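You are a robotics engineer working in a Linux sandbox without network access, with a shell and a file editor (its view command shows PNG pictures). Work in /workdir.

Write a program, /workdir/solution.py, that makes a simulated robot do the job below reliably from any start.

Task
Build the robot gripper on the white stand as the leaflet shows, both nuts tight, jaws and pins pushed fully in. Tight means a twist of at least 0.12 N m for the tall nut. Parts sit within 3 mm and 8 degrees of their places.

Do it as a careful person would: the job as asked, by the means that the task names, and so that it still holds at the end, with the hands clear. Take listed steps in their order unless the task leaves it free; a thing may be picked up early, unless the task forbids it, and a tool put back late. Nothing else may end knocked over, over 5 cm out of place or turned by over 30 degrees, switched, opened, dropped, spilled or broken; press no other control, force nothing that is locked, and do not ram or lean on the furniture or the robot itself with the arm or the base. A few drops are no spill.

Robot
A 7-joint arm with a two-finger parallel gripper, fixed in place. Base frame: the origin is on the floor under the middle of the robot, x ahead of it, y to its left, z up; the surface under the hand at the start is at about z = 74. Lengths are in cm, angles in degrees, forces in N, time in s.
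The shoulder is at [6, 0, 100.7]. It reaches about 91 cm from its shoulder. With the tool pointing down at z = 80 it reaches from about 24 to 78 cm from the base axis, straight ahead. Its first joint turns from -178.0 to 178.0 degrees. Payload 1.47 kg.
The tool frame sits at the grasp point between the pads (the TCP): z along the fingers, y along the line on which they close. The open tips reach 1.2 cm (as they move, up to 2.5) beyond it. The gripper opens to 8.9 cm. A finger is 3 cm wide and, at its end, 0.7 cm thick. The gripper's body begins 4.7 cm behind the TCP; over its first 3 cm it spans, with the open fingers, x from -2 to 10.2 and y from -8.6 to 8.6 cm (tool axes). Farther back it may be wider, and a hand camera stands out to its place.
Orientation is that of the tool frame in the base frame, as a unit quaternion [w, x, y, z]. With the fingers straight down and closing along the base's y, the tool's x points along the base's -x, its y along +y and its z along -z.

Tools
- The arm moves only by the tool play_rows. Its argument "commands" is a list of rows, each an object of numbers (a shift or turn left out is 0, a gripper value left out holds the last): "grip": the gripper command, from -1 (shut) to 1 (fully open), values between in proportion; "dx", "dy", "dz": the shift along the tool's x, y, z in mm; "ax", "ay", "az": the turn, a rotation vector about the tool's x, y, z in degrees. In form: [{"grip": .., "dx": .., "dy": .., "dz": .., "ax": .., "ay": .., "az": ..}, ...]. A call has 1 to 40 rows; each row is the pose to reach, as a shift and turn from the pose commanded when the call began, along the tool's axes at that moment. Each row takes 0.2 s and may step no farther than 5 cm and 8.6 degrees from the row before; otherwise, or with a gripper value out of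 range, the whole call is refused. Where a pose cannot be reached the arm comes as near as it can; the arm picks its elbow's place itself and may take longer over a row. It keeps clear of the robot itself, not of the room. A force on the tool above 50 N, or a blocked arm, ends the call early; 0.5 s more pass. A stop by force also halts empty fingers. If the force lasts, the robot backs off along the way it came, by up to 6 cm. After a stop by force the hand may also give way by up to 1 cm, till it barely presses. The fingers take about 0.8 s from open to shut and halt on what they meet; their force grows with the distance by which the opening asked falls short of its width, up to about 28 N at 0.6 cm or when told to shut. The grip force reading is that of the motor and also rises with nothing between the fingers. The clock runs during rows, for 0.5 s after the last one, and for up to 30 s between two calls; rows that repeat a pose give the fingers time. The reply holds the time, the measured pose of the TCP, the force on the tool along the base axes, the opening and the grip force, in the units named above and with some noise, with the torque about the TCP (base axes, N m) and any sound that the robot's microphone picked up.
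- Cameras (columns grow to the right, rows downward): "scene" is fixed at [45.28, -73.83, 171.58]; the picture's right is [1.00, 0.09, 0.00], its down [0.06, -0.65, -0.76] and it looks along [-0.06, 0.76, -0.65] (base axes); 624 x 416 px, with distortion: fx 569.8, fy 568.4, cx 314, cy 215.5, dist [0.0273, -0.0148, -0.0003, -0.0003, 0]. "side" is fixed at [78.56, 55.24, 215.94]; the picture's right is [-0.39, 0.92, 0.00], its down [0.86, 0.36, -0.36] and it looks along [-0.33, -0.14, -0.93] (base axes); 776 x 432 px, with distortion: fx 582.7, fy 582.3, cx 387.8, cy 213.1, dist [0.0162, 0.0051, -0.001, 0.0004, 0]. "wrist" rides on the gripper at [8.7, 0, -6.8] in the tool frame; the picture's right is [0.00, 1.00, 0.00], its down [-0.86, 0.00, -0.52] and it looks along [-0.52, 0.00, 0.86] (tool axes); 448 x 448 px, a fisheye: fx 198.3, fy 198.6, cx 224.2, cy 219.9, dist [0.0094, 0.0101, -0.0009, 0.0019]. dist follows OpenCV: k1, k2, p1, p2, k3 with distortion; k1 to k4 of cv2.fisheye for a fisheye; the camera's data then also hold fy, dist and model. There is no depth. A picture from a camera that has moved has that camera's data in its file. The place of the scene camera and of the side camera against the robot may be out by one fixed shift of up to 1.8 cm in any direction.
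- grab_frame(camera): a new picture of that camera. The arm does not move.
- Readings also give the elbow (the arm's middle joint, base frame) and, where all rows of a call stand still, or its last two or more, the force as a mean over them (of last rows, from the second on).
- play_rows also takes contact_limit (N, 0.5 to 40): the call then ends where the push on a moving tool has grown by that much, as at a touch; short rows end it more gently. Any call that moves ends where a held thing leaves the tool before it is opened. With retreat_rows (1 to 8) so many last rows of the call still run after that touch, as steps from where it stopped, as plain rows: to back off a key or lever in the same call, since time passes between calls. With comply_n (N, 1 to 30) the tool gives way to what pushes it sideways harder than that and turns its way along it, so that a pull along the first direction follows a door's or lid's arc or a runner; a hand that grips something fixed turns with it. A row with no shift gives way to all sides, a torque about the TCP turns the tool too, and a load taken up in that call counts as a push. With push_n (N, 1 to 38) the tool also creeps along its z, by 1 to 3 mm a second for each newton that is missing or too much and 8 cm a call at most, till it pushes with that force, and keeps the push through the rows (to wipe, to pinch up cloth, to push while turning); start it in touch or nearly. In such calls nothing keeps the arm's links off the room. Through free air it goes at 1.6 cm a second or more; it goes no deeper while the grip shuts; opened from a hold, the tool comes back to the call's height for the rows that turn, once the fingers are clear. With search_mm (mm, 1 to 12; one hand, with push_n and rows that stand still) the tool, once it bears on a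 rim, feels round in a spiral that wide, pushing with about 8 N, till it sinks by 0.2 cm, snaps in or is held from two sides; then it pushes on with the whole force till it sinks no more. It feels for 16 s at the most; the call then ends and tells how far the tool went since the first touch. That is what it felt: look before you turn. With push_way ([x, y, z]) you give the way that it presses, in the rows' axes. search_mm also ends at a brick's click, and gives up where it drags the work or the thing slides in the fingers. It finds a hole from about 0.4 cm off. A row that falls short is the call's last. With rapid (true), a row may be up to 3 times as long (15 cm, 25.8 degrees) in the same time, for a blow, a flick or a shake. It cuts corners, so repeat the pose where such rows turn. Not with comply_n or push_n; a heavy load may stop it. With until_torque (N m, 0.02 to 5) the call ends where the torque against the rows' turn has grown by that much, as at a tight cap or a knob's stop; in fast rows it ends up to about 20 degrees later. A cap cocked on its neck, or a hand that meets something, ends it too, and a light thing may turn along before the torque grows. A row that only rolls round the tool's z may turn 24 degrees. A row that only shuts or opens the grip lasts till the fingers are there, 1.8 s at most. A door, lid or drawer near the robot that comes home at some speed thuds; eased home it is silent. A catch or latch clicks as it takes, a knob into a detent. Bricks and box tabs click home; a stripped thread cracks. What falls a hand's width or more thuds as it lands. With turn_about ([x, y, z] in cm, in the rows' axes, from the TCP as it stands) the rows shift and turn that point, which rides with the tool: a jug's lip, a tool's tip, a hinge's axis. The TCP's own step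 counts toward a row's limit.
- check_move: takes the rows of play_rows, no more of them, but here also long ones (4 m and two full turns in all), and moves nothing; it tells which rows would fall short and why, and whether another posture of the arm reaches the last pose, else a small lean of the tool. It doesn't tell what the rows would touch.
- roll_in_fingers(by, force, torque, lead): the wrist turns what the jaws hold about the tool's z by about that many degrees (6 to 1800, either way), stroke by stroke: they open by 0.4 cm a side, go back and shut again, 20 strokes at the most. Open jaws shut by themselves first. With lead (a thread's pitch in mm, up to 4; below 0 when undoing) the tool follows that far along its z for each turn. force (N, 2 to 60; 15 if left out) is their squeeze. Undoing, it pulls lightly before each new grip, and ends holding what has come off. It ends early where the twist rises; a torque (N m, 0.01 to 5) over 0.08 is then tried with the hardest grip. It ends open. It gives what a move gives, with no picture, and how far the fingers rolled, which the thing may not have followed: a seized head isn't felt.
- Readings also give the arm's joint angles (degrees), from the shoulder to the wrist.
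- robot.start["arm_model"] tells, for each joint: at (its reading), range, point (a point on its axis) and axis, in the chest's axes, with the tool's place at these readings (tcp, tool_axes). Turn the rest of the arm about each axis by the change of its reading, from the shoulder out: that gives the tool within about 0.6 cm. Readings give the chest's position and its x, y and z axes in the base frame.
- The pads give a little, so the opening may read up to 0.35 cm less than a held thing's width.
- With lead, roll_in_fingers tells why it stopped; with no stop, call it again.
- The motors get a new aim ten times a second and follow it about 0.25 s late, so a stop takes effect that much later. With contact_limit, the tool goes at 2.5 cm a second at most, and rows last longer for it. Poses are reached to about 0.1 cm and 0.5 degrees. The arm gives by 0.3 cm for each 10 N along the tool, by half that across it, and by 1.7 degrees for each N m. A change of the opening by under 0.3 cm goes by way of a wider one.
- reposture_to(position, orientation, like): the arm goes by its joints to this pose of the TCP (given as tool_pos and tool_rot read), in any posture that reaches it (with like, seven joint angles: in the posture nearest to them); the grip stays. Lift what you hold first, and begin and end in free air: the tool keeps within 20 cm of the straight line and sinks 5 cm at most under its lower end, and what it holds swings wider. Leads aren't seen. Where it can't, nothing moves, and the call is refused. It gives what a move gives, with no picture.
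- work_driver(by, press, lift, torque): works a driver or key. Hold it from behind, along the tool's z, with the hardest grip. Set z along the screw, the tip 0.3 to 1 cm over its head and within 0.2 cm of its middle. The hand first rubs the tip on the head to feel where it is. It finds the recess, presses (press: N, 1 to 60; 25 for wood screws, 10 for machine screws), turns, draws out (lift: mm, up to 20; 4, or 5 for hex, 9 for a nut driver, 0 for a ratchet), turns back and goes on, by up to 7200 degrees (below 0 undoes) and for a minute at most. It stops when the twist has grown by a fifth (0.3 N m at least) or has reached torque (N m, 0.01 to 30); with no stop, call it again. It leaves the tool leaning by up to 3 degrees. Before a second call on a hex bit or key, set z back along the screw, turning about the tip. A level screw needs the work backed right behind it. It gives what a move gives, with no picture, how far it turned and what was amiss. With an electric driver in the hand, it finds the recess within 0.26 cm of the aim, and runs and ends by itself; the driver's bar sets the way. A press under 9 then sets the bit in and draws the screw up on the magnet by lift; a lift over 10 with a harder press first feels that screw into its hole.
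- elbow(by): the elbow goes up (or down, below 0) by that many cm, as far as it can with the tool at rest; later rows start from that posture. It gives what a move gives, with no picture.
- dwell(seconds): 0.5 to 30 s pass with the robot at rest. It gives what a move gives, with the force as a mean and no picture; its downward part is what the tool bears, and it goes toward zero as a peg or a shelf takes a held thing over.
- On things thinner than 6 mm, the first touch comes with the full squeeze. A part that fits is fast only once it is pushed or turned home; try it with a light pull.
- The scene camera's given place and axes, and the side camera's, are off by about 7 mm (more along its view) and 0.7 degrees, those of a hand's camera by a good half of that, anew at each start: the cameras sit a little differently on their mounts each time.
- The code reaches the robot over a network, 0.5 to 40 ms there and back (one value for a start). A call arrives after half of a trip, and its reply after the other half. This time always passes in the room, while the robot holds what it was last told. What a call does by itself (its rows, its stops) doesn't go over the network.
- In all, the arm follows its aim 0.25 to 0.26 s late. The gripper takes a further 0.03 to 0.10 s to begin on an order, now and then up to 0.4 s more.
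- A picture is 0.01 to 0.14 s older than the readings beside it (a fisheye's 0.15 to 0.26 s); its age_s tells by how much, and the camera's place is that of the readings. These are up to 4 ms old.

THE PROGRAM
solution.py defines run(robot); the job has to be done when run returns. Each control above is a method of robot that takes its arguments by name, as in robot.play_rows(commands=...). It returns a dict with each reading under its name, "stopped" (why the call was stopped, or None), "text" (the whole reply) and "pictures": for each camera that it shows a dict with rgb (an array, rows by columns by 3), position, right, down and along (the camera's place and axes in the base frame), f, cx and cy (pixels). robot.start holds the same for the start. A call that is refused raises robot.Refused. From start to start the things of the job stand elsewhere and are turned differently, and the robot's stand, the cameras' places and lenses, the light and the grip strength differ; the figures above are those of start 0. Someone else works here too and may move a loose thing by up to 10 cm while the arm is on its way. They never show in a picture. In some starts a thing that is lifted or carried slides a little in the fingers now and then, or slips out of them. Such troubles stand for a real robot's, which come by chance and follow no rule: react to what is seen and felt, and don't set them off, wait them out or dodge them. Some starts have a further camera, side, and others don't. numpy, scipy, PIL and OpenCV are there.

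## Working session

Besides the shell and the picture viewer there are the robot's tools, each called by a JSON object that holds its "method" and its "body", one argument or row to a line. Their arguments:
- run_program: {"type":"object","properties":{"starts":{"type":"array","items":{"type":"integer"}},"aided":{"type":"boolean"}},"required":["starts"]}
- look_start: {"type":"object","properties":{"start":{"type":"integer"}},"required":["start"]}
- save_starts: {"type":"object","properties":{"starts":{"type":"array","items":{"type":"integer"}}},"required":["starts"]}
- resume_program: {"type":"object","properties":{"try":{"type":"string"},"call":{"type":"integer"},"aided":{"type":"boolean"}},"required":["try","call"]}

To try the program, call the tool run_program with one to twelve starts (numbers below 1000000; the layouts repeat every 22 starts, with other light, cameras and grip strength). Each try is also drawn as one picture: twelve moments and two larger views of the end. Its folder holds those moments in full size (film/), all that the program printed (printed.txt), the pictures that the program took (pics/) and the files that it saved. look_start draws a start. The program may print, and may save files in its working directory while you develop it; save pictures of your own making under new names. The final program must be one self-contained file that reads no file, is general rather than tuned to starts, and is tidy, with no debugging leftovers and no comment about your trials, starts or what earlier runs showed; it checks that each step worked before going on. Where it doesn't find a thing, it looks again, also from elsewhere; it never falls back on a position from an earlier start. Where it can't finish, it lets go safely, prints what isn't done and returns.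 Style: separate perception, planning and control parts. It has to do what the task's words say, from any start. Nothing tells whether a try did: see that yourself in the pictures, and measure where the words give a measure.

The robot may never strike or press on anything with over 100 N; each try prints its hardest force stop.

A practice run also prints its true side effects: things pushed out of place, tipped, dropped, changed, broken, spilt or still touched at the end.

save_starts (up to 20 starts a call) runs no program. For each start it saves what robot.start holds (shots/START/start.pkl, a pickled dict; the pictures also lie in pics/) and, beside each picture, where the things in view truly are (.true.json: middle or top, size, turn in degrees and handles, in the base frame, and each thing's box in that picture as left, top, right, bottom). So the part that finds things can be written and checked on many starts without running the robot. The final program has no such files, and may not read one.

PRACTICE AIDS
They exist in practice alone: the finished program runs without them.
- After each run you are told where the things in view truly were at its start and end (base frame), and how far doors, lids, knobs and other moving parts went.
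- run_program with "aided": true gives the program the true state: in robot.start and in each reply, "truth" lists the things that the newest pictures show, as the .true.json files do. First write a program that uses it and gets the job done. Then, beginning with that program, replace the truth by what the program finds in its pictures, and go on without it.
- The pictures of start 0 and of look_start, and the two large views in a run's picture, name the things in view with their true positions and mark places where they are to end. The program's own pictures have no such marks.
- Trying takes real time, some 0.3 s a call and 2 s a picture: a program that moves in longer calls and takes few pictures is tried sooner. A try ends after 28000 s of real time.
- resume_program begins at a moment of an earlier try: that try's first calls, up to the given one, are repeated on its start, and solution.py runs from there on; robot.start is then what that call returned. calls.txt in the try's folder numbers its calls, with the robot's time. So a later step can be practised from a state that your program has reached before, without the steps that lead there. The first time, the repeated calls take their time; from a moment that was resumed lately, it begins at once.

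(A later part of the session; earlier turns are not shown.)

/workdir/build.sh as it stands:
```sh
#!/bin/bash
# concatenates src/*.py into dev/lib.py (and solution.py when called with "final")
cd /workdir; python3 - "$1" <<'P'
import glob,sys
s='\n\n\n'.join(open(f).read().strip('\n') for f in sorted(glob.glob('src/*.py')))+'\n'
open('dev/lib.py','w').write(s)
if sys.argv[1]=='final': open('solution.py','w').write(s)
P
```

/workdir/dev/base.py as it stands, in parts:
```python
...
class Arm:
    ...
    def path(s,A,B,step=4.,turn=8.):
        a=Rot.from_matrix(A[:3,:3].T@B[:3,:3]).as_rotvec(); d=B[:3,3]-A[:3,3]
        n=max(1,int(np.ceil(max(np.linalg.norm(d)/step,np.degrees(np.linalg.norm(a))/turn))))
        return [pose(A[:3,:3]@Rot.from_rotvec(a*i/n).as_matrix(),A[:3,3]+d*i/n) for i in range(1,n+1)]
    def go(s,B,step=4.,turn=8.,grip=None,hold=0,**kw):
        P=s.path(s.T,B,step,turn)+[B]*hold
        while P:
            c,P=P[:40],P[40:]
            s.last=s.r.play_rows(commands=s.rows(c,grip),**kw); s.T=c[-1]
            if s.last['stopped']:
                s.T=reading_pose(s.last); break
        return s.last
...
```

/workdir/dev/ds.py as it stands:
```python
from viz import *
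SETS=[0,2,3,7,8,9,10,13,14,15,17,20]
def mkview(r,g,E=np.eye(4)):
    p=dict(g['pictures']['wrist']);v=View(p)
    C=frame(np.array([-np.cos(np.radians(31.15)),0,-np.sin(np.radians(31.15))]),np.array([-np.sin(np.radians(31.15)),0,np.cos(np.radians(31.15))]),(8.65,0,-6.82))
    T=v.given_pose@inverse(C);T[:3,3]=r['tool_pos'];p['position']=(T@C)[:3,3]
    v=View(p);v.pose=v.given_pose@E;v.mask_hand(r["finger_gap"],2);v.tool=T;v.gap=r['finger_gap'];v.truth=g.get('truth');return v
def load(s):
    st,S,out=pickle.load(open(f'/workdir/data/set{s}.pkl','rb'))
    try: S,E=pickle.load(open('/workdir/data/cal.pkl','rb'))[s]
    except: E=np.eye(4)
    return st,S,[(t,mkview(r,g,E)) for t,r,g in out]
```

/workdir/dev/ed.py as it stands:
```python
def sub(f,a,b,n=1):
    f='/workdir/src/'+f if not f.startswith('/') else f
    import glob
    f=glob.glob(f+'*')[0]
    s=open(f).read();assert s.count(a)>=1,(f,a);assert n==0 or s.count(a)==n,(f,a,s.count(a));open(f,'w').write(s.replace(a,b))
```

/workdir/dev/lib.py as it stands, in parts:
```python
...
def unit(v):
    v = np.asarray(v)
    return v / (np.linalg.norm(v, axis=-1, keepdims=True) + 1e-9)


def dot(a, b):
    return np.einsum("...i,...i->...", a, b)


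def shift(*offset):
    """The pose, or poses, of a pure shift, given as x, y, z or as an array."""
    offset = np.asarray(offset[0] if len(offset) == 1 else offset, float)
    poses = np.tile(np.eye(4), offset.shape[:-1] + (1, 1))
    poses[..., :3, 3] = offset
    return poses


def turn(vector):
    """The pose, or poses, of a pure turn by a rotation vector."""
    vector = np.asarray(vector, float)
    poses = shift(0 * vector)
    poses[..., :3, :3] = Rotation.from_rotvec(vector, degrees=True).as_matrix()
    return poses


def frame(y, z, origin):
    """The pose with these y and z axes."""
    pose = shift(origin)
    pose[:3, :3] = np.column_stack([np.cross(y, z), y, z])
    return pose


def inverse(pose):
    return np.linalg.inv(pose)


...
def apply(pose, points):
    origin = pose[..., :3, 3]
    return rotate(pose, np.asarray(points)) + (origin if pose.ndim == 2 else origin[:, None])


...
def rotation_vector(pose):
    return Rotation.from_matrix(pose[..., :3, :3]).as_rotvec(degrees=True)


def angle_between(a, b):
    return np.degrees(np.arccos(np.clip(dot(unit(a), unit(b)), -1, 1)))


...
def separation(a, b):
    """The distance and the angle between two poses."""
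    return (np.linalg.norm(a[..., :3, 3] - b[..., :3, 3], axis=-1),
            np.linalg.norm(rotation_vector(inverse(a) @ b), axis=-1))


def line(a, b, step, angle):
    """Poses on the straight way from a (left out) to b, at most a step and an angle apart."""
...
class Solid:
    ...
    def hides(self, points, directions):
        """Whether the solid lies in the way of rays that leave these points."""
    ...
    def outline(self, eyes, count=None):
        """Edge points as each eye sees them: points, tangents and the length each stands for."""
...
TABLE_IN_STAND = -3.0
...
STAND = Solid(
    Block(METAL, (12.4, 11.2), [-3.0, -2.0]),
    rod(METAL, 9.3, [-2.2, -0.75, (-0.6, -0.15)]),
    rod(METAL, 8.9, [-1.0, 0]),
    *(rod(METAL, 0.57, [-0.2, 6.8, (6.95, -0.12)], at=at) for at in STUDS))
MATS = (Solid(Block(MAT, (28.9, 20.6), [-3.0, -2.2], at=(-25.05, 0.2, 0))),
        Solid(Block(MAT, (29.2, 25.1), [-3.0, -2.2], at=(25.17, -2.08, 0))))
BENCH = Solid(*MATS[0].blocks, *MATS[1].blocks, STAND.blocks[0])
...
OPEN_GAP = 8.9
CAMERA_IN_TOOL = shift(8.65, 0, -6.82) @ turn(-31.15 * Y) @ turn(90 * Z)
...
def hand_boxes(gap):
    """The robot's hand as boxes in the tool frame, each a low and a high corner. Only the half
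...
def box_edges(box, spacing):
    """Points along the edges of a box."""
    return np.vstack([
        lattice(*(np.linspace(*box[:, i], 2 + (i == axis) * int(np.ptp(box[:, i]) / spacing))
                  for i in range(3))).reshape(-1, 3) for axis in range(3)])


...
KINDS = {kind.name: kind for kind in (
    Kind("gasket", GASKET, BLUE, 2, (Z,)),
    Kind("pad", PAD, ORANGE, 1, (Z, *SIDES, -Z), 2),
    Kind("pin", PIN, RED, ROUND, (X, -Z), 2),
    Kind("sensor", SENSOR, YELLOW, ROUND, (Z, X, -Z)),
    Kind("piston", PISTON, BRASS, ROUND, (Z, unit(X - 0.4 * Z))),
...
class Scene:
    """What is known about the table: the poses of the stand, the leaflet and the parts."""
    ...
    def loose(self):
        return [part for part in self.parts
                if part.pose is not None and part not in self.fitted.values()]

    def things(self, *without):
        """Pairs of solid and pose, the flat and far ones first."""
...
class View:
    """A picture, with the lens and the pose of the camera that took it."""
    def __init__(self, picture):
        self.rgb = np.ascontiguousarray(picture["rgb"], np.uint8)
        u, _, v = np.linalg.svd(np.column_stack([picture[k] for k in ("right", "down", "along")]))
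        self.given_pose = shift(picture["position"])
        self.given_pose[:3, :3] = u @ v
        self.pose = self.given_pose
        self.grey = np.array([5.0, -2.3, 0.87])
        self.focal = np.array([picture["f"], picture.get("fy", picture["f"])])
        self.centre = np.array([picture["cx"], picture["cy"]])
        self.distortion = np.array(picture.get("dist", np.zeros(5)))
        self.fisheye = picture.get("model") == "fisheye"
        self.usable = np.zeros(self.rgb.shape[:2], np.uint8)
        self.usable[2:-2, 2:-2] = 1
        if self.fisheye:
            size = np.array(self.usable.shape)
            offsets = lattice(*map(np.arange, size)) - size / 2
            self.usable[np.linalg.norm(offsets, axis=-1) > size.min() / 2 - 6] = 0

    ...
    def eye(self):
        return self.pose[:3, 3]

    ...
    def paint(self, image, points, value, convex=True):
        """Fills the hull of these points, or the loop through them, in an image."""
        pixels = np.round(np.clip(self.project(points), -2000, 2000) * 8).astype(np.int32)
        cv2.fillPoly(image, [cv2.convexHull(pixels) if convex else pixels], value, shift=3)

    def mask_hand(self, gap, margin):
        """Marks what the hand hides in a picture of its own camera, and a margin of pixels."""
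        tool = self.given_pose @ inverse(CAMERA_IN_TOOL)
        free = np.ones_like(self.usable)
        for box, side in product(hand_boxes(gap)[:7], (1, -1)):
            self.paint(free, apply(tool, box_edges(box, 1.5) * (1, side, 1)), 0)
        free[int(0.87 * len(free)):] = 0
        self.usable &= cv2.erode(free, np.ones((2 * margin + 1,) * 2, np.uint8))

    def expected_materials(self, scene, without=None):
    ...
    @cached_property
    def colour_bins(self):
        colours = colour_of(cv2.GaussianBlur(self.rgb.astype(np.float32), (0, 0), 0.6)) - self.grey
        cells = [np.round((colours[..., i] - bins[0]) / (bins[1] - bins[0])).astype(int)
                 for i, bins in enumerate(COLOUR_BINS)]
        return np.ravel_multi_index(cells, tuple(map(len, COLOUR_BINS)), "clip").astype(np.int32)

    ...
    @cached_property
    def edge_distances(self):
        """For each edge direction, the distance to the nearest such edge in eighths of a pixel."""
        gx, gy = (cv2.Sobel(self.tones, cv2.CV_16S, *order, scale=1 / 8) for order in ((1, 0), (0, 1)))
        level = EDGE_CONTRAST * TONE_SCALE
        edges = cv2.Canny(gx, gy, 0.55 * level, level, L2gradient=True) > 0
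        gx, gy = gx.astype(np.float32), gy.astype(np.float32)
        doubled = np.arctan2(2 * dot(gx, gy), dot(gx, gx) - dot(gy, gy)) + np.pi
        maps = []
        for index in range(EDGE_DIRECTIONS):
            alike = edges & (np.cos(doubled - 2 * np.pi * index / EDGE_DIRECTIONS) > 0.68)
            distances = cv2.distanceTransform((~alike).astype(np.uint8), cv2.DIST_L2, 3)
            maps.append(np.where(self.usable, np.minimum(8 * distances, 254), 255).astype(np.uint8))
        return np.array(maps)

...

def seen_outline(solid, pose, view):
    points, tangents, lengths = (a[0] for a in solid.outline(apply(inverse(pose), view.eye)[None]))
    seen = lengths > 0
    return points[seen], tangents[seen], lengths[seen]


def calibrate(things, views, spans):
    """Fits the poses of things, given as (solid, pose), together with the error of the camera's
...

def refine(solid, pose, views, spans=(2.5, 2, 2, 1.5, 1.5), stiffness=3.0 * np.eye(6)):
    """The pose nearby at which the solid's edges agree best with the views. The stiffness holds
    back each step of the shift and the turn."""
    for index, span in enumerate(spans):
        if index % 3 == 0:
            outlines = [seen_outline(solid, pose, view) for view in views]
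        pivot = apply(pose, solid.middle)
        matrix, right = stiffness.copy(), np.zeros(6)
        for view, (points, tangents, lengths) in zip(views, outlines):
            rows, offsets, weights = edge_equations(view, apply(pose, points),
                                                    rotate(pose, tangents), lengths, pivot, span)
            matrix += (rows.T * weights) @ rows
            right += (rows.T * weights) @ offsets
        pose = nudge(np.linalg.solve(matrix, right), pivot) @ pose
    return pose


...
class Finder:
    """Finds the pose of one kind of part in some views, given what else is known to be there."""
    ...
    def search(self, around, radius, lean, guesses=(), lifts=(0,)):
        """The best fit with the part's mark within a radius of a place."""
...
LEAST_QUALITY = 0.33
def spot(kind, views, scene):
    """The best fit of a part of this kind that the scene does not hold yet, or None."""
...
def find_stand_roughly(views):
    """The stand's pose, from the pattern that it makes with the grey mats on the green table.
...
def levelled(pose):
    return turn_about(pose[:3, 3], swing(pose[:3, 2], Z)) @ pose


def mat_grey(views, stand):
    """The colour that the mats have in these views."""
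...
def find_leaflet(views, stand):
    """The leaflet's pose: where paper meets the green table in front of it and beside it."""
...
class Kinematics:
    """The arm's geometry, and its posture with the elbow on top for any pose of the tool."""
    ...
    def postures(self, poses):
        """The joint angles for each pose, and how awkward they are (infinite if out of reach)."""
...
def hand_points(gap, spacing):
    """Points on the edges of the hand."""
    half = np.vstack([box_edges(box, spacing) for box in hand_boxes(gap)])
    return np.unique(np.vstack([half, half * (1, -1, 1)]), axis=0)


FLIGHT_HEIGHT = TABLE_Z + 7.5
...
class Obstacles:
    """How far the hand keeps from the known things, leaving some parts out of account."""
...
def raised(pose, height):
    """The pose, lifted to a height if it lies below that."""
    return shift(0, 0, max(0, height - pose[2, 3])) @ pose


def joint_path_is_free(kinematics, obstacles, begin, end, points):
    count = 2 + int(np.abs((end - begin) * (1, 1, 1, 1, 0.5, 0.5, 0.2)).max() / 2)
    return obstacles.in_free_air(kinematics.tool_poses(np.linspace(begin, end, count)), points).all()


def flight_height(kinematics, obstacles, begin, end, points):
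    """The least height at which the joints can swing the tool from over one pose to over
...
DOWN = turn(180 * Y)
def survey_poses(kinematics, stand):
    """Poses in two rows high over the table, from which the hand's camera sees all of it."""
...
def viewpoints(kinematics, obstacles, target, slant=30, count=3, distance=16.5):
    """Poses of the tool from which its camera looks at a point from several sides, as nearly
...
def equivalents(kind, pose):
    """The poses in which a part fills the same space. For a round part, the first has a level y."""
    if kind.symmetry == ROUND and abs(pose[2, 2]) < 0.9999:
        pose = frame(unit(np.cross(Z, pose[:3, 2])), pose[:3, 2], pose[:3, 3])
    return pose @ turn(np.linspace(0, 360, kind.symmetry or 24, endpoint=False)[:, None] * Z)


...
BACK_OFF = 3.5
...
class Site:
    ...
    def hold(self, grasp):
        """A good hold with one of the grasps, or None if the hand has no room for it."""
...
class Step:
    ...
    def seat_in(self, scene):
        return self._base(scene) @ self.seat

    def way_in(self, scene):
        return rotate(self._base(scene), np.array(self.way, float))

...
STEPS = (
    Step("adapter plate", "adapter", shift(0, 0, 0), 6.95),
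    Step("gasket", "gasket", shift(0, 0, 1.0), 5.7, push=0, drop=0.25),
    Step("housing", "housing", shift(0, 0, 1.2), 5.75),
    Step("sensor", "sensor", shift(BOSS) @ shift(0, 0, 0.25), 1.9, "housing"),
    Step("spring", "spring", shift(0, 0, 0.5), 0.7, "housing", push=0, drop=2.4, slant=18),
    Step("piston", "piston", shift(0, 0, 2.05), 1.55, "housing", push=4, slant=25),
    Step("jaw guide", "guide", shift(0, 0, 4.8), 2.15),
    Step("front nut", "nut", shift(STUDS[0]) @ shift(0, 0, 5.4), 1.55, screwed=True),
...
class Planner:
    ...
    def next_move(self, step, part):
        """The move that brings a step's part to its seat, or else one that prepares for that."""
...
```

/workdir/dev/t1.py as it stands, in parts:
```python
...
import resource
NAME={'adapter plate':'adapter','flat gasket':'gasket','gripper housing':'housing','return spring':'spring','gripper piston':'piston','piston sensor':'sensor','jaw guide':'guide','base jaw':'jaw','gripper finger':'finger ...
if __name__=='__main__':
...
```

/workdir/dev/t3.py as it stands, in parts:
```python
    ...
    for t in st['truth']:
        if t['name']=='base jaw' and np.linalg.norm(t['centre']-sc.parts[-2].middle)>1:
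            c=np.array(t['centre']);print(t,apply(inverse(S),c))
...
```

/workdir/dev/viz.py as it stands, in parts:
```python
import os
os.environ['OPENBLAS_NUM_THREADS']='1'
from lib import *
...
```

```bash
cd /workdir
cat > src/40_arm.py <<'E'
# ======================================================================================
# Control
# ======================================================================================

GAPS = (0.0, 0.82, 2.19, 4.48, 6.7, 8.9)
GRIP_COMMANDS = (-1.0, -0.8, -0.5, 0.0, 0.5, 1.0)
MOST_ROWS = 40


class Mishap(Exception):
    """Something did not go as planned; the step can be tried again."""


def pose_in(reading):
    w, x, y, z = reading["tool_rot"]
    return shift(reading["tool_pos"]) @ turn(Rotation.from_quat([x, y, z, w]).as_rotvec(degrees=True))


class Arm:
    """The robot's controls in terms of poses in the base frame."""

    def __init__(self, robot):
        self.robot, self.reading = robot, robot.start
        self.pose = pose_in(robot.start)       # as last commanded
        self.camera_error = np.eye(4)
        self.grey = None

    @property
    def measured(self):
        return pose_in(self.reading)

    @property
    def joints(self):
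        return np.array(self.reading["joint angles"])

    @property
    def gap(self):
        return self.reading["finger_gap"]

    def play(self, poses, gap=None, **options):
        """Runs through poses in one call. Returns whether it was stopped on the way."""
        rows = []
        for pose in inverse(self.pose) @ poses:
            values = np.r_[10 * pose[:3, 3], rotation_vector(pose)].tolist()
            rows.append(dict(zip(("dx", "dy", "dz", "ax", "ay", "az"), values)))
        if gap is not None:
            rows[0]["grip"] = float(np.interp(gap, GAPS, GRIP_COMMANDS))
        self.reading = self.robot.play_rows(commands=rows, **options)
        way = np.vstack([self.pose[None], line(self.pose, poses[-1], 0.01, 0.1)])
        distances, angles = separation(self.measured, way)
        if "push_n" in options or "comply_n" in options or distances.min() > 0.4:
            self.pose = self.measured
        elif self.reading["stopped"]:
            self.pose = way[(distances + 0.05 * angles).argmin()]
        else:
            self.pose = poses[-1]
        return bool(self.reading["stopped"])

    def move(self, target, step=3.0, rest=0, **options):
        """Goes straight to a pose and rests there for some rows. Returns whether it was stopped."""
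        poses = np.array([*line(self.pose, target, step, 7.0), *[target] * rest])
        return any(self.play(poses[first:first + MOST_ROWS], **options)
                   for first in range(0, len(poses), MOST_ROWS))

    def set_gap(self, gap):
        self.play(self.pose[None], gap)

    def press(self, way, force, rows=5, **options):
        """Creeps along a direction till it pushes with a force."""
        self.play(np.array([self.pose] * rows), push_n=force,
                  push_way=(way @ self.pose[:3, :3]).tolist(), **options)

    def swing_to(self, target, joints):
        """Goes by the joints to a pose, with the elbow on top or, if the robot's own body is in
        the way of that, to either side."""
        x, y, z, w = Rotation.from_matrix(target[:3, :3]).as_quat()
        for aside in (0, 30, -30, 55, -55, 80, -80):
            like = joints + aside * np.sign(joints[0]) * np.array([-1, 0, 1, 0, 0, 0, 0])
            try:
                self.reading = self.robot.reposture_to(
                    position=target[:3, 3].tolist(), orientation=[w, x, y, z], like=like.tolist())
            except self.robot.Refused:
                continue
            self.pose = self.measured if self.reading["stopped"] else target
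            if self.reading["stopped"]:
                raise Mishap(self.reading["stopped"])
            return
        raise Mishap("the arm finds no way to its aim")

    def roll(self, **options):
        self.reading = self.robot.roll_in_fingers(**options)
        self.pose = self.measured
        return self.reading["text"]

    def picture(self):
        """A view from the hand's camera, once the arm has come to rest."""
        self.reading = self.robot.dwell(seconds=0.5)
        view = View(self.robot.grab_frame(camera="wrist")["pictures"]["wrist"])
        view.ride_on_hand(self.reading["tool_pos"], self.gap, self.camera_error)
        view.grey = self.grey
        return view
E
cat > src/41_builder.py <<'E'
ATTEMPTS = 8
SEATED = 0.17


class Builder:
    """Carries out the leaflet's steps, and checks each one by touch and by sight."""

    def __init__(self, robot):
        self.arm = Arm(robot)
        self.kinematics = Kinematics(robot.start)
        stand, _ = find_stand_roughly([View(picture) for picture in robot.start["pictures"].values()])
        self.scene = Scene(stand, stand @ shift(0, 18, TABLE_IN_STAND))
        self.planner = Planner(self.kinematics, self.scene)
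        self.held = None          # the part in the hand
        self.in_hand = None       # its pose in the tool frame

    # ---- getting about

    def fly_to(self, target, detour=True):
        """Goes up, over and down to a pose in free air."""
        arm, obstacles = self.arm, Obstacles(self.scene)
        points = hand_points(round(arm.gap), 3.0)
        if self.held:
            points = np.vstack([points, apply(self.in_hand, self.held.kind.solid.points[:60])])
        height = flight_height(self.kinematics, obstacles, arm.pose, target, points)
        if height is None:
            if not detour:
                raise Mishap("there is no free way for the arm")
            over_stand = self.scene.stand @ shift(0, -4, 25) @ turn(-90 * Z) @ DOWN
            self.fly_to(over_stand, False)
            return self.fly_to(target, False)
        for height in height + np.array([0, 2, 5, 9]):
            if arm.pose[2, 3] < height - 0.1:
                self.go(raised(arm.pose, height))
            over = raised(target, height)
            joints, _ = self.kinematics.postures(over)
            if joint_path_is_free(self.kinematics, obstacles, arm.joints, joints, points):
                break
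        arm.swing_to(over, joints)
        if over[2, 3] > target[2, 3] + 0.01:
            self.go(target)

    def go(self, target, **options):
        if self.arm.move(target, **options):
            raise Mishap(self.arm.reading["stopped"])

    # ---- looking

    def look_from(self, poses):
        views = []
        if self.arm.gap < OPEN_GAP - 0.5:
            self.go(raised(self.arm.pose, self.arm.pose[2, 3] + 0.1), gap=OPEN_GAP)
        for pose in poses:
            self.fly_to(pose)
            views.append(self.arm.picture())
        return views

    def look_at(self, point, **options):
        poses = viewpoints(self.kinematics, Obstacles(self.scene), point, **options)
        if len(poses) < 2:
            raise Mishap("the place is out of the camera's reach")
        return self.look_from(poses[::-1] if self.arm.joints[6] > 0 else poses)

    def survey(self):
        """Measures the stand and the camera's mount, and finds the leaflet and the parts."""
        scene = self.scene
        wide = self.look_from(survey_poses(self.kinematics, scene.stand))
        bench = refine(BENCH, find_stand_roughly(wide)[0], wide, (8, 6, 5, 4, 3, 3))
        scene.stand, self.arm.grey = levelled(bench), mat_grey(wide, bench)
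        for view in wide:
            view.grey = self.arm.grey
        scene.leaflet = find_leaflet(wide, scene.stand)
        close = [view for slant in (12, 46)
                 for view in self.look_at(apply(scene.stand, 2 * Z), slant=slant, count=4, distance=19)]
        stand = refine(STAND, bench, close, (6, 5, 4, 4))
        (stand, *_), self.arm.camera_error = calibrate(
            [(STAND, stand), *((mat, bench) for mat in MATS)], wide + close, (6, 5, 4, 3, 3, 2, 2, 1.5, 1.5))
        scene.stand = levelled(stand)
        scene.leaflet = find_leaflet(wide, scene.stand)
        self.spot_parts(wide + close[4:])

    def spot_parts(self, views):
        for part in self.scene.parts:
            if part.pose is None and (fit := spot(part.kind, views, self.scene)):
                part.pose = fit.pose

    def locate(self, part):
        """Measures a loose part's pose from near by."""
        views = self.look_at(part.middle)
        finder = Finder(part.kind, views, self.scene, part)
        fit = finder.search(apply(part.pose, part.kind.mark), 0.5, 40 * min(1, 3 / part.kind.solid.reach),
                            [part.pose])
        note("locate", part.kind.name, fit.edges, fit.colour, *separation(fit.pose, part.pose), views=views, things=[(part.kind.name, fit.pose)])
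        if fit.quality < LEAST_QUALITY:
            part.pose = None
            self.spot_parts(views)
            raise Mishap("the part is no longer where it was")
        part.pose = fit.pose

    # ---- handling

    def pick(self, part, hold):
        arm = self.arm
        self.fly_to(raised(hold.tool @ shift(-BACK_OFF * Z), FLIGHT_HEIGHT + 3))
        self.go(hold.tool @ shift(-BACK_OFF * Z), gap=hold.opening, step=1.5)
        view = arm.picture()
        note("before", views=[view], things=[(part.kind.name, part.pose)])
        if arm.move(hold.tool, step=0.5, contact_limit=5) and separation(arm.pose, hold.tool)[0] > 0.25:
            self.go(hold.tool @ shift(-BACK_OFF * Z))
            raise Mishap("the fingers met something on their way to the part")
        arm.set_gap(0)
        note("shut", arm.gap, hold.width, (inverse(hold.tool) @ arm.measured)[:3, 3], arm.reading["ft_force"])
        if not -0.45 < arm.gap - hold.width < 0.15:
            arm.set_gap(hold.opening)
            self.go(hold.tool @ shift(-BACK_OFF * Z))
            raise Mishap("the fingers did not close on the part")
        self.held, self.in_hand = part, inverse(hold.tool) @ hold.part
        self.in_hand[[0, 2], 3] = (inverse(arm.measured) @ hold.part)[[0, 2], 3]
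        part.pose = None
        self.go(shift(4 * Z) @ arm.pose, step=1.0)
        view = arm.picture()
        note("lifted", arm.gap, views=[view], things=[(part.kind.name, arm.measured @ self.in_hand)])

    def release(self, opening):
        self.held.pose, self.held = self.arm.measured @ self.in_hand, None
        self.arm.set_gap(opening)
        self.go(self.arm.pose @ shift(-BACK_OFF * Z), step=1.2)

    def set_down(self, hold):
        goal = hold.part @ inverse(self.in_hand)
        self.fly_to(shift(1.2 * Z) @ goal)
        self.arm.move(shift(-0.3 * Z) @ goal, step=0.25, contact_limit=2.5)
        self.release(hold.opening)

    def insert(self, step, hold):
        arm, way = self.arm, step.way_in(self.scene)
        goal = hold.part @ inverse(self.in_hand)

        def short_by(distance):
            return shift(-distance * way) @ goal

        def remaining():
            return (goal[:3, 3] - arm.measured[:3, 3]) @ way

        self.fly_to(short_by(step.travel + 1))
        view = arm.picture()
        note("ready", arm.gap, views=[view], things=[(step.kind, arm.measured @ self.in_hand)])
        stopped = (arm.move(short_by(step.travel - 0.4), step=0.15, contact_limit=5)
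                   or arm.move(short_by(-0.2 if step.push else 0), step=0.4, contact_limit=5))
        note("in", stopped, remaining(), arm.reading["ft_force"])
        if step.screwed:
            note("roll", arm.roll(by=1800, force=15, torque=0.2, lead=1.0).split("clock")[0], remaining())
        else:
            if remaining() > SEATED:
                arm.press(way, max(step.push, 8), search_mm=3)
                note("search", arm.reading["text"].split("clock")[0], remaining(), arm.reading["ft_force"])
            elif step.push:
                arm.press(way, step.push)
                note("push", remaining(), arm.reading["ft_force"])
        self.release(hold.opening)

    def check(self, step, part):
        seat = step.seat_in(self.scene)
        views = self.look_at(part.middle, slant=step.slant)
        pose = refine(part.kind.solid, part.pose, views, hidden_by=self.scene.things(part))
        pose = min(equivalents(part.kind, pose), key=lambda pose: separation(pose, seat)[1])
        note("check", (inverse(seat) @ pose)[:3, 3], rotation_vector(inverse(seat) @ pose), views=views, things=[(step.kind, pose)])
        part.pose = pose
        return True

    def carry_out(self, step):
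        for _ in range(ATTEMPTS):
            try:
                parts = [part for part in self.scene.loose() if part.kind.name == step.kind]
                if not parts:
                    self.spot_parts(self.look_from(survey_poses(self.kinematics, self.scene.stand)))
                    continue
                part = parts[0]
                self.locate(part)
                move = self.planner.next_move(step, part)
                if move and move.part is not part:
                    self.locate(move.part)
                    move = self.planner.next_move(step, part)
                if not move:
                    raise Mishap("the hand has no room at the part")
                note("plan", move.part.kind.name, move.final, move.transfer.cost, move.transfer.take.width)
                self.pick(move.part, move.transfer.take)
                if not move.final:
                    self.set_down(move.transfer.leave)
                    continue
                self.insert(step, move.transfer.leave)
                if self.check(step, part):
                    self.scene.fitted[step.title] = part
                    return True
            except Mishap as mishap:
                print(f"{step.title}: {mishap}")
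                note("mishap", str(mishap))
                self.held = None
        return False


def run(robot):
    builder = Builder(robot)
    builder.survey()
    for step in STEPS:
        if not builder.carry_out(step):
            return
E
cat > dev/rec.py <<'E'
"""development harness: logs notes/calls, saves builder state before each step"""
import os;os.environ['OPENBLAS_NUM_THREADS']='1'
import lib,pickle,time,resource,numpy as np,cv2,copy
np.set_printoptions(precision=2,suppress=True,linewidth=200)
from lib import *
NAME={'adapter plate':'adapter','flat gasket':'gasket','gripper housing':'housing','return spring':'spring','gripper piston':'piston','piston sensor':'sensor','jaw guide':'guide','base jaw':'jaw','gripper finger':'finger','locking pin':'pin','finger pad':'pad','tall nut':'nut'}
def slim(v):
    d={k:x for k,x in v.__dict__.items() if k not in('tones','colour_bins','edge_distances')}
    for k in('rgb','usable'):d[k]=cv2.imencode('.png',d[k])[1]
    return d
def fat(d):
    v=View.__new__(View);v.__dict__.update(d)
    for k in('rgb','usable'):setattr(v,k,cv2.imdecode(d[k],-1))
    return v
def state(b):
    s=b.scene;return dict(stand=s.stand,leaflet=s.leaflet,poses=[p.pose for p in s.parts],fitted={k:s.parts.index(p) for k,p in s.fitted.items()},E=b.arm.camera_error,grey=b.arm.grey,pose=b.arm.pose)
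def scene_of(d):
    s=Scene(d['stand'],d['leaflet'])
    for p,T in zip(s.parts,d['poses']):p.pose=T
    s.fitted={k:s.parts[i] for k,i in d['fitted'].items()};return s
def notes(run):
    import glob
    f=open(glob.glob(f'/workdir/runs/{run}')[0]+'/notes.pkl','rb');out=[]
    while True:
        try:out.append(pickle.load(f))
        except Exception:return out
class Rec:
    def __init__(s,r):s.r=r;s.start=r.start;s.Refused=r.Refused;s.n=0;s.clock=0;s.truth=r.start.get('truth');s.f=open('rec.txt','w')
    def __getattr__(s,k):
        def call(**kw):
            a={x:(len(y) if x=='commands' else np.round(y,2).tolist() if isinstance(y,list) else y) for x,y in kw.items()}
            try:r=getattr(s.r,k)(**kw)
            except s.Refused as e:print('REFUSED',k,a,e,file=s.f,flush=True);raise
            s.n+=1;s.clock=r.get('clock',s.clock)
            if k=='grab_frame':s.truth=r.get('truth')
            print(s.n,k,a,'=>',' | '.join(l for l in r['text'].split('\n') if not l.startswith(('chest','elbow','joints allow','truth')))[:900] if k!='grab_frame' else '',file=s.f,flush=True)
            return r
        return call
def main(robot,resume=None,first=0,last=17,only=None):
    R=Rec(robot);log=open('log.txt','w');nf=open('notes.pkl','wb');st=int(os.getcwd().split('start')[-1].split('_')[0]);B=[];cnt=[0]
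    def note(tag,*a,views=None,things=(),**kw):
        t=' '.join(f'{x:.2f}' if isinstance(x,(float,np.floating)) else str(x).strip() for x in a)
        for k,T in things:
            c=[x for x in R.truth or () if NAME.get(x['name'])==k];m=apply(T,KINDS[k].solid.middle)
            if c:
                x=min(c,key=lambda x:np.linalg.norm(x['centre']-m));t+=f" TRUE{x['centre']-m} tilt {x['tilt']}/{angle_between(T[:3,2],Z):.0f}"
        print(f'#{cnt[0]} c{R.n} t{R.clock:.0f} cpu{time.process_time():.0f}',tag,t,file=log,flush=True);cnt[0]+=1
        pickle.dump(dict(tag=tag,a=a,n=R.n,views=[slim(v) for v in views or ()],things=things,truth=R.truth,state=state(B[0]) if B else None,**kw),nf);nf.flush()
    lib.note=note
    if resume:
        d=[n for n in notes(f'{resume}_start{st}*') if n['tag']=='STEP' and n['a'][0]==first][0];R.n=d['n']
        b=Builder.__new__(Builder);b.arm=Arm(R);b.kinematics=d['kin'];d=d['state'];b.scene=scene_of(d);b.planner=Planner(b.kinematics,b.scene);b.held=None
        b.arm.camera_error,b.arm.grey,b.arm.pose=d['E'],d['grey'],d['pose'];B.append(b)
    else:
        b=Builder(R);B.append(b);b.survey()
        note('survey',b.scene.stand[:3,3],b.arm.camera_error[:3,3],[p.kind.name for p in b.scene.parts if p.pose is None])
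    for i,step in enumerate(STEPS):
        if i<first:continue
        note('STEP',i,step.title,resource.getrusage(0).ru_maxrss//1000,kin=b.kinematics)
        if i>=last:break
        if not b.carry_out(step):print('FAILED',step.title);break
    note('END')
E
cd dev; python3 - <<'E'
from ed import sub
sub('20_','''    def mask_hand(self, gap, margin):
        """Marks what the hand hides in a picture of its own camera, and a margin of pixels."""
        tool = self.given_pose @ inverse(CAMERA_IN_TOOL)
        free = np.ones_like(self.usable)
        for box, side in product(hand_boxes(gap)[:7], (1, -1)):
            self.paint(free, apply(tool, box_edges(box, 1.5) * (1, side, 1)), 0)
        free[int(0.87 * len(free)):] = 0
        self.usable &= cv2.erode(free, np.ones((2 * margin + 1,) * 2, np.uint8))
''','''    def ride_on_hand(self, tcp, gap, mount_error):
        """Places the hand's camera by the reading of the TCP, and marks what the hand hides."""
        self.tool = self.given_pose @ inverse(CAMERA_IN_TOOL)
        self.tool[:3, 3] = tcp
        self.given_pose = self.tool @ CAMERA_IN_TOOL
        self.pose = self.given_pose @ mount_error
        free = np.ones_like(self.usable)
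        for box, side in product(hand_boxes(gap)[:7], (1, -1)):
            self.paint(free, apply(self.tool, box_edges(box, 1.5) * (1, side, 1)), 0)
        free[int(0.87 * len(free)):] = 0
        self.usable &= cv2.erode(free, np.ones((5, 5), np.uint8))
''')
sub('20_','''        self.grey = np.array([5.0, -2.3, 0.87])
''','''        self.tool = None
        self.grey = None
''')
sub('20_','''def seen_outline(solid, pose, view):
    points, tangents, lengths = (a[0] for a in solid.outline(apply(inverse(pose), view.eye)[None]))
    seen = lengths > 0
''','''def in_sight(points, eye, things):
    """Whether none of the things stands between each point and the eye."""
    seen = np.ones(points.shape[:-1], bool)
    middle = points.reshape(-1, 3).mean(0)
    for solid, pose in things:
        if solid.reach < 12 and np.linalg.norm(apply(pose, solid.middle) - middle) < solid.reach + 7:
            local = apply(inverse(pose), points)
            directions = unit(apply(inverse(pose), eye) - local)
            skipped = np.maximum(dot(solid.middle - local, directions) - solid.reach, 0.12)
            seen &= ~solid.hides(local + skipped[..., None] * directions, directions)
    return seen


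def seen_outline(solid, pose, view, hidden_by=()):
    points, tangents, lengths = (a[0] for a in solid.outline(apply(inverse(pose), view.eye)[None]))
    seen = (lengths > 0) & in_sight(apply(pose, points), view.eye, hidden_by)
''')
sub('20_','stiffness=3.0 * np.eye(6)):','stiffness=3.0 * np.eye(6), hidden_by=()):')
sub('20_','[seen_outline(solid, pose, view) for','[seen_outline(solid, pose, view, hidden_by) for')
sub('/workdir/dev/ds.py','''    p=dict(g['pictures']['wrist']);v=View(p)''','''    v=View(g['pictures']['wrist']);v.ride_on_hand(r['tool_pos'],r['finger_gap'],E);v.truth=g.get('truth');return v''')
E
cd ..; ./build.sh; cat > solution.py <<'E'
import sys;sys.path.insert(0,'/workdir/dev')
import rec
def run(robot): rec.main(robot,last=9)
E
```

```text
(no output)
```

{"method": "run_program", "body": {
  "starts": [9,10],
  "aided": true
}}

```text
start 9: the program ran to its end; ended at 635 s after 487 calls; force stops 0; side effects: none; picture: runs/008_start9/film.png
truly, at the start (base frame, cm): adapter plate middle [40.0, 29.2, 75.1], turned -44.0 degrees; flat gasket middle [37.3, 48.6, 75.8], turned -44.0 degrees; gripper housing middle [32.1, 59.5, 76.6], turned -102.0 degrees; return spring middle [26.9, 48.1, 75.6], turned 93.0 degrees; gripper piston middle [62.8, 31.3, 75.7], turned -154.0 degrees; piston sensor middle [43.2, 23.6, 76.2], turned -115.0 degrees; jaw guide middle [48.1, 17.1, 75.5], turned -140.0 degrees; base jaw middle [50.2, 7.1, 76.0], turned -64.0 degrees; gripper finger middle [81.2, -6.9, 77.1], turned 175.0 degrees; locking pin middle [70.6, 8.6, 75.5], turned -131.0 degrees; finger pad middle [56.6, 0.3, 75.0], turned -61.0 degrees; base jaw middle [61.0, 20.9, 76.8], turned 11.0 degrees; gripper finger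 middle [65.8, -8.8, 77.1], turned 73.0 degrees; locking pin middle [69.7, -13.7, 74.7], turned 103.0 degrees; finger pad middle [72.0, 24.8, 75.4], turned -30.0 degrees; tall nut middle [78.4, -1.1, 76.1], turned -137.0 degrees
truly, at the end (base frame, cm): adapter plate middle [52.4, 28.3, 77.5], turned -45.0 degrees; flat gasket middle [52.4, 28.3, 78.2], turned -45.0 degrees; gripper housing middle [53.1, 27.5, 80.1], turned -45.0 degrees; return spring middle [52.3, 28.1, 79.7], turned 46.0 degrees; gripper piston middle [52.4, 28.3, 82.2], turned -146.0 degrees; piston sensor middle [53.0, 23.7, 80.9], turned 168.0 degrees; jaw guide middle [52.4, 28.3, 82.9], turned 135.0 degrees; base jaw middle [50.2, 7.1, 76.0], turned -64.0 degrees; gripper finger middle [81.2, -6.9, 77.1], turned 175.0 degrees; locking pin middle [70.6, 8.6, 75.5], turned -131.0 degrees; finger pad middle [56.6, 0.3, 75.0], turned -61.0 degrees; base jaw middle [61.0, 20.9, 76.8], turned 11.0 degrees; gripper finger middle [65.8, -8.8, 77.1], turned 73.0 degrees; locking pin middle [69.7, -13.7, 74.7], turned 103.0 degrees; finger pad middle [72.0, 24.8, 75.4], turned -30.0 degrees; tall nut middle [78.4, -1.1, 76.1], turned -137.0 degrees
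gasket: stopped in row 1: the held thing left the tool; the commanded pose is now the measured one
jaw guide: the part is no longer where it was
front nut: there is no free way for the arm
front nut: there is no free way for the arm
front nut: there is no free way for the arm
front nut: there is no free way for the arm
front nut: there is no free way for the arm
front nut: there is no free way for the arm
front nut: there is no free way for the arm
front nut: there is no free way for the arm
FAILED front nut

start 10: the program ran to its end; ended at 652 s after 416 calls; force stops 0; side effects: none; picture: runs/008_start10/film.png
truly, at the start (base frame, cm): adapter plate middle [48.4, 13.5, 75.3], turned -90.0 degrees; flat gasket middle [49.2, 20.9, 75.8], turned -90.0 degrees; gripper housing middle [37.0, 31.6, 76.6], turned 12.0 degrees; return spring middle [40.9, 7.6, 75.3], turned 5.0 degrees; gripper piston middle [56.8, 31.0, 76.5], turned 18.0 degrees; piston sensor middle [29.5, -4.2, 76.2], turned 132.0 degrees; jaw guide middle [37.6, -6.5, 75.5], turned 141.0 degrees; base jaw middle [34.8, 3.4, 76.0], turned 149.0 degrees; gripper finger middle [27.7, -38.1, 75.1], turned -135.0 degrees; locking pin middle [46.6, 5.4, 74.7], turned -60.0 degrees; finger pad middle [30.6, -24.1, 75.0], turned 63.0 degrees; base jaw middle [47.1, -50.5, 76.0], turned -52.0 degrees; gripper finger middle [50.2, -26.5, 77.9], turned 50.0 degrees; locking pin middle [60.3, -8.0, 74.7], turned -148.0 degrees; finger pad middle [40.7, -30.6, 75.8], turned 110.0 degrees; tall nut middle [45.3, -25.3, 76.1], turned -146.0 degrees
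truly, at the end (base frame, cm): adapter plate middle [47.0, -2.0, 77.5], turned -90.0 degrees; flat gasket middle [47.0, -2.0, 78.2], turned 90.0 degrees; gripper housing middle [47.0, -3.0, 80.1], turned -90.0 degrees; return spring middle [47.0, -1.8, 79.7], turned 103.0 degrees; gripper piston middle [47.0, -2.0, 82.2], turned -11.0 degrees; piston sensor middle [44.3, -5.5, 80.9], turned 57.0 degrees; jaw guide middle [47.0, -2.0, 82.9], turned -90.0 degrees; base jaw middle [34.8, 3.4, 76.0], turned 149.0 degrees; gripper finger middle [27.7, -38.1, 75.1], turned -135.0 degrees; locking pin middle [46.6, 5.4, 74.7], turned -60.0 degrees; finger pad middle [30.6, -24.1, 75.0], turned 63.0 degrees; base jaw middle [47.1, -50.5, 76.0], turned -52.0 degrees; gripper finger middle [50.2, -26.5, 77.9], turned 50.0 degrees; locking pin middle [60.3, -8.0, 74.7], turned -148.0 degrees; finger pad middle [40.7, -30.6, 75.8], turned 110.0 degrees; tall nut middle [50.0, -2.0, 84.3], turned 71.0 degrees
```

```bash
cd /workdir; cat runs/008_start9/log.txt | cut -c1-250
```

```text
#0 c54 t67 cpu18 survey [52.34 28.25 76.95] [ 0.46 -0.15 -1.03] []
#1 c54 t67 cpu18 STEP 0 adapter plate 258
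#2 c68 t96 cpu19 locate adapter 0.76 0.75 0.06 0.39 TRUE[ 0.01  0.07 -0.04] tilt 12/12
#3 c68 t96 cpu19 plan adapter True 1.31 5.60
#4 c74 t103 cpu19 before  TRUE[ 0.01  0.07 -0.04] tilt 12/12
#5 c76 t107 cpu19 shut 5.60 5.60 [-0.02  0.   -0.04] [0.5, -0.3, 0.2]
#6 c79 t109 cpu19 lifted 5.60 TRUE[0.02 0.01 0.02] tilt 12/12
#7 c84 t114 cpu19 ready 5.60 TRUE[-0.02  0.02 -0.03] tilt 1/0
#8 c86 t120 cpu19 in True 0.15 [-0.8, -0.3, 0.9]
#9 c87 t122 cpu19 push 0.13 [-1.7, -0.8, 8.1]
#10 c100 t137 cpu19 check [0.01 0.06 0.08] [ 0.08  0.93 -0.07] TRUE[ 0.01  0.01 -0.03] tilt 0/1
#11 c100 t137 cpu19 STEP 1 gasket 258
#12 c109 t147 cpu20 locate gasket 0.79 0.94 0.01 0.02 TRUE[-0.02  0.07  0.05] tilt 0/0
#13 c109 t147 cpu20 plan gasket True 4.02 4.80
#14 c113 t152 cpu20 before  TRUE[-0.02  0.07  0.05] tilt 0/0
#15 c115 t156 cpu20 shut 4.80 4.80 [-0.04  0.01  0.01] [0.8, 0.5, 0.6]
#16 c118 t158 cpu20 lifted 4.80 TRUE[-0.01  0.05  0.11] tilt 1/0
#17 c121 t163 cpu20 mishap stopped in row 1: the held thing left the tool; the commanded pose is now the measured one
#18 c161 t210 cpu22 locate gasket 0.81 0.93 0.05 0.59 TRUE[-0.04  0.07  0.02] tilt 27/26
#19 c161 t210 cpu22 plan gasket True 6.58 7.80
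#20 c166 t215 cpu22 before  TRUE[-0.04  0.07  0.02] tilt 27/26
#21 c168 t218 cpu22 shut 7.82 7.80 [ 0.   -0.07 -0.04] [-0.2, 0.5, 0.5]
#22 c171 t221 cpu22 lifted 7.82 TRUE[-0.04  0.11 -0.02] tilt 27/26
#23 c176 t225 cpu22 ready 7.82 TRUE[-0.06  0.07  0.04] tilt 1/0
#24 c178 t231 cpu22 in False -0.03 [0.2, 0.0, -0.5]
#25 c191 t244 cpu22 check [0.07 0.   0.22] [ 0.45 -0.53 -0.77] TRUE[-0.08  0.09 -0.07] tilt 0/1
#26 c191 t244 cpu22 STEP 2 housing 258
#27 c201 t256 cpu23 locate housing 0.66 0.56 0.03 0.08 TRUE[-0.06 -0.01  0.05] tilt 0/0
#28 c201 t256 cpu23 plan housing True 0.07 4.80
#29 c205 t262 cpu23 before  TRUE[-0.06 -0.01  0.05] tilt 0/0
#30 c207 t266 cpu23 shut 4.83 4.80 [ 0.04 -0.03 -0.04] [0.0, 0.0, -0.8]
#31 c210 t268 cpu23 lifted 4.83 TRUE[-0.09 -0.02  0.06] tilt 0/0
#32 c215 t274 cpu23 ready 4.83 TRUE[ 0.03 -0.01 -0.02] tilt 0/0
#33 c217 t280 cpu23 in True 0.13 [-0.3, 0.1, -0.9]
#34 c218 t282 cpu23 push 0.12 [-4.1, -2.0, 4.9]
#35 c231 t296 cpu23 check [ 0.04 -0.01  0.2 ] [-0.13 -0.13  0.06] TRUE[-0.01  0.03 -0.05] tilt 0/0
#36 c231 t296 cpu23 STEP 3 sensor 258
#37 c244 t310 cpu24 locate sensor 0.63 0.59 0.07 111.28 TRUE[0.01 0.06 0.1 ] tilt 0/0
#38 c244 t310 cpu24 plan sensor True 0.60 1.48
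#39 c249 t316 cpu24 before  TRUE[0.01 0.06 0.1 ] tilt 0/0
#40 c251 t320 cpu24 shut 1.46 1.48 [0.02 0.02 0.01] [-0.2, -0.8, 0.2]
#41 c254 t322 cpu24 lifted 1.46 TRUE[0.04 0.05 0.09] tilt 0/0
#42 c259 t328 cpu24 ready 1.46 TRUE[-0.03  0.05  0.06] tilt 0/0
#43 c261 t332 cpu24 in True 0.11 [0.9, 0.8, 0.0]
#44 c262 t333 cpu24 push 0.08 [-1.0, -0.3, 7.9]
#45 c276 t348 cpu25 check [-0.03  0.13  0.23] [ 0.83  1.26 -6.96] TRUE[-0.06  0.   -0.08] tilt 0/2
#46 c276 t348 cpu25 STEP 4 spring 258
#47 c285 t360 cpu25 locate spring 0.54 0.60 0.01 11.97 TRUE[-0.05  0.02  0.07] tilt 0/0
#48 c285 t360 cpu25 plan spring True 1.61 3.00
#49 c289 t365 cpu25 before  TRUE[-0.05  0.02  0.07] tilt 0/0
#50 c291 t368 cpu25 shut 2.93 3.00 [ 0.02 -0.04 -0.06] [0.4, -0.9, 0.0]
#51 c294 t371 cpu25 lifted 2.93 TRUE[ 0.03 -0.    0.11] tilt 0/0
#52 c299 t377 cpu25 ready 2.93 TRUE[-0.01 -0.04  0.13] tilt 0/0
#53 c301 t380 cpu25 in False -0.06 [0.3, 1.7, 0.1]
#54 c313 t394 cpu26 check [-0.03  0.02  2.24] [-1.34  0.74  2.4 ] TRUE[ 0.03 -0.06 -2.17] tilt 0/2
#55 c313 t394 cpu26 STEP 5 piston 258
#56 c324 t408 cpu26 locate piston 0.69 0.57 0.06 3.01 TRUE[-0.06  0.03  0.05] tilt 0/0
#57 c324 t408 cpu26 plan piston True 1.29 1.18
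#58 c330 t418 cpu26 before  TRUE[-0.06  0.03  0.05] tilt 0/0
#59 c332 t421 cpu26 shut 1.18 1.18 [-0.06 -0.06  0.07] [-0.1, 1.2, 0.2]
#60 c335 t424 cpu26 lifted 1.18 TRUE[-0.06  0.03  0.08] tilt 0/0
#61 c340 t429 cpu26 ready 1.18 TRUE[-0.01 -0.04 -0.02] tilt 0/0
#62 c342 t433 cpu26 in True 0.12 [-1.4, 0.5, 1.0]
#63 c343 t434 cpu26 push 0.12 [-1.4, -0.8, 3.9]
#64 c355 t450 cpu27 check [0.02 0.01 0.1 ] [ 1.05 -0.93  6.82] TRUE[-0.04 -0.   -0.  ] tilt 0/1
#65 c355 t450 cpu27 STEP 6 jaw guide 258
#66 c369 t465 cpu27 locate guide 0.24 0.26 0.78 179.39 TRUE[-2.19 -1.4  -0.67] tilt 0/5
#67 c369 t465 cpu28 mishap the part is no longer where it was
#68 c378 t475 cpu28 locate guide 0.64 0.73 0.02 0.00 TRUE[-0.03 -0.02  0.1 ] tilt 0/0
#69 c378 t475 cpu29 plan guide True 1.43 3.16
#70 c382 t481 cpu29 before  TRUE[-0.03 -0.02  0.1 ] tilt 0/0
#71 c384 t484 cpu29 shut 3.08 3.16 [ 0.03 -0.07 -0.04] [-0.8, -1.5, 1.0]
#72 c387 t486 cpu29 lifted 3.08 TRUE[-0.03 -0.01  0.07] tilt 0/0
#73 c392 t492 cpu29 ready 3.08 TRUE[0.03 0.03 0.08] tilt 0/0
#74 c394 t496 cpu29 in True 0.15 [-0.8, -0.3, -1.8]
#75 c395 t498 cpu29 push 0.14 [-4.1, -2.2, 4.5]
#76 c407 t510 cpu30 check [0.04 0.05 0.25] [ 0.11  0.22 -0.14] TRUE[-0.    0.04 -0.05] tilt 0/0
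#77 c407 t510 cpu30 STEP 7 front nut 258
#78 c416 t522 cpu30 locate nut 0.66 0.82 0.10 9.89 TRUE[ 0.15 -5.99  0.05] tilt 0/0
#79 c416 t522 cpu30 plan nut True 2.31 1.60
#80 c417 t528 cpu30 mishap there is no free way for the arm
#81 c426 t540 cpu31 locate nut 0.71 0.79 0.02 4.22 TRUE[ 0.14 -6.01  0.05] tilt 0/0
#82 c426 t540 cpu31 plan nut True 2.32 1.60
#83 c427 t544 cpu31 mishap there is no free way for the arm
#84 c436 t554 cpu31 locate nut 0.70 0.81 0.03 4.70 TRUE[ 0.15 -5.98  0.05] tilt 0/0
#85 c436 t554 cpu31 plan nut True 2.31 1.60
#86 c437 t559 cpu31 mishap there is no free way for the arm
#87 c446 t570 cpu32 locate nut 0.67 0.82 0.01 3.53 TRUE[ 0.15 -5.99  0.05] tilt 0/0
#88 c446 t570 cpu32 plan nut True 2.31 1.60
#89 c447 t575 cpu32 mishap there is no free way for the arm
#90 c456 t585 cpu32 locate nut 0.68 0.84 0.01 9.31 TRUE[ 0.14 -6.    0.05] tilt 0/0
#91 c456 t585 cpu33 plan nut True 2.32 1.60
#92 c457 t590 cpu33 mishap there is no free way for the arm
#93 c466 t600 cpu33 locate nut 0.69 0.81 0.01 5.06 TRUE[ 0.14 -6.    0.05] tilt 0/0
#94 c466 t600 cpu33 plan nut True 2.33 1.60
#95 c467 t604 cpu33 mishap there is no free way for the arm
#96 c476 t616 cpu34 locate nut 0.69 0.80 0.01 6.45 TRUE[ 0.15 -6.    0.05] tilt 0/0
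#97 c476 t616 cpu34 plan nut True 2.31 1.60
#98 c477 t621 cpu34 mishap there is no free way for the arm
#99 c486 t631 cpu34 locate nut 0.69 0.82 0.01 113.14 TRUE[ 0.15 -6.01  0.05] tilt 0/0
#100 c486 t631 cpu34 plan nut True 2.31 1.60
#101 c487 t635 cpu34 mishap there is no free way for the arm
#102 c487 t635 cpu34 END 
```

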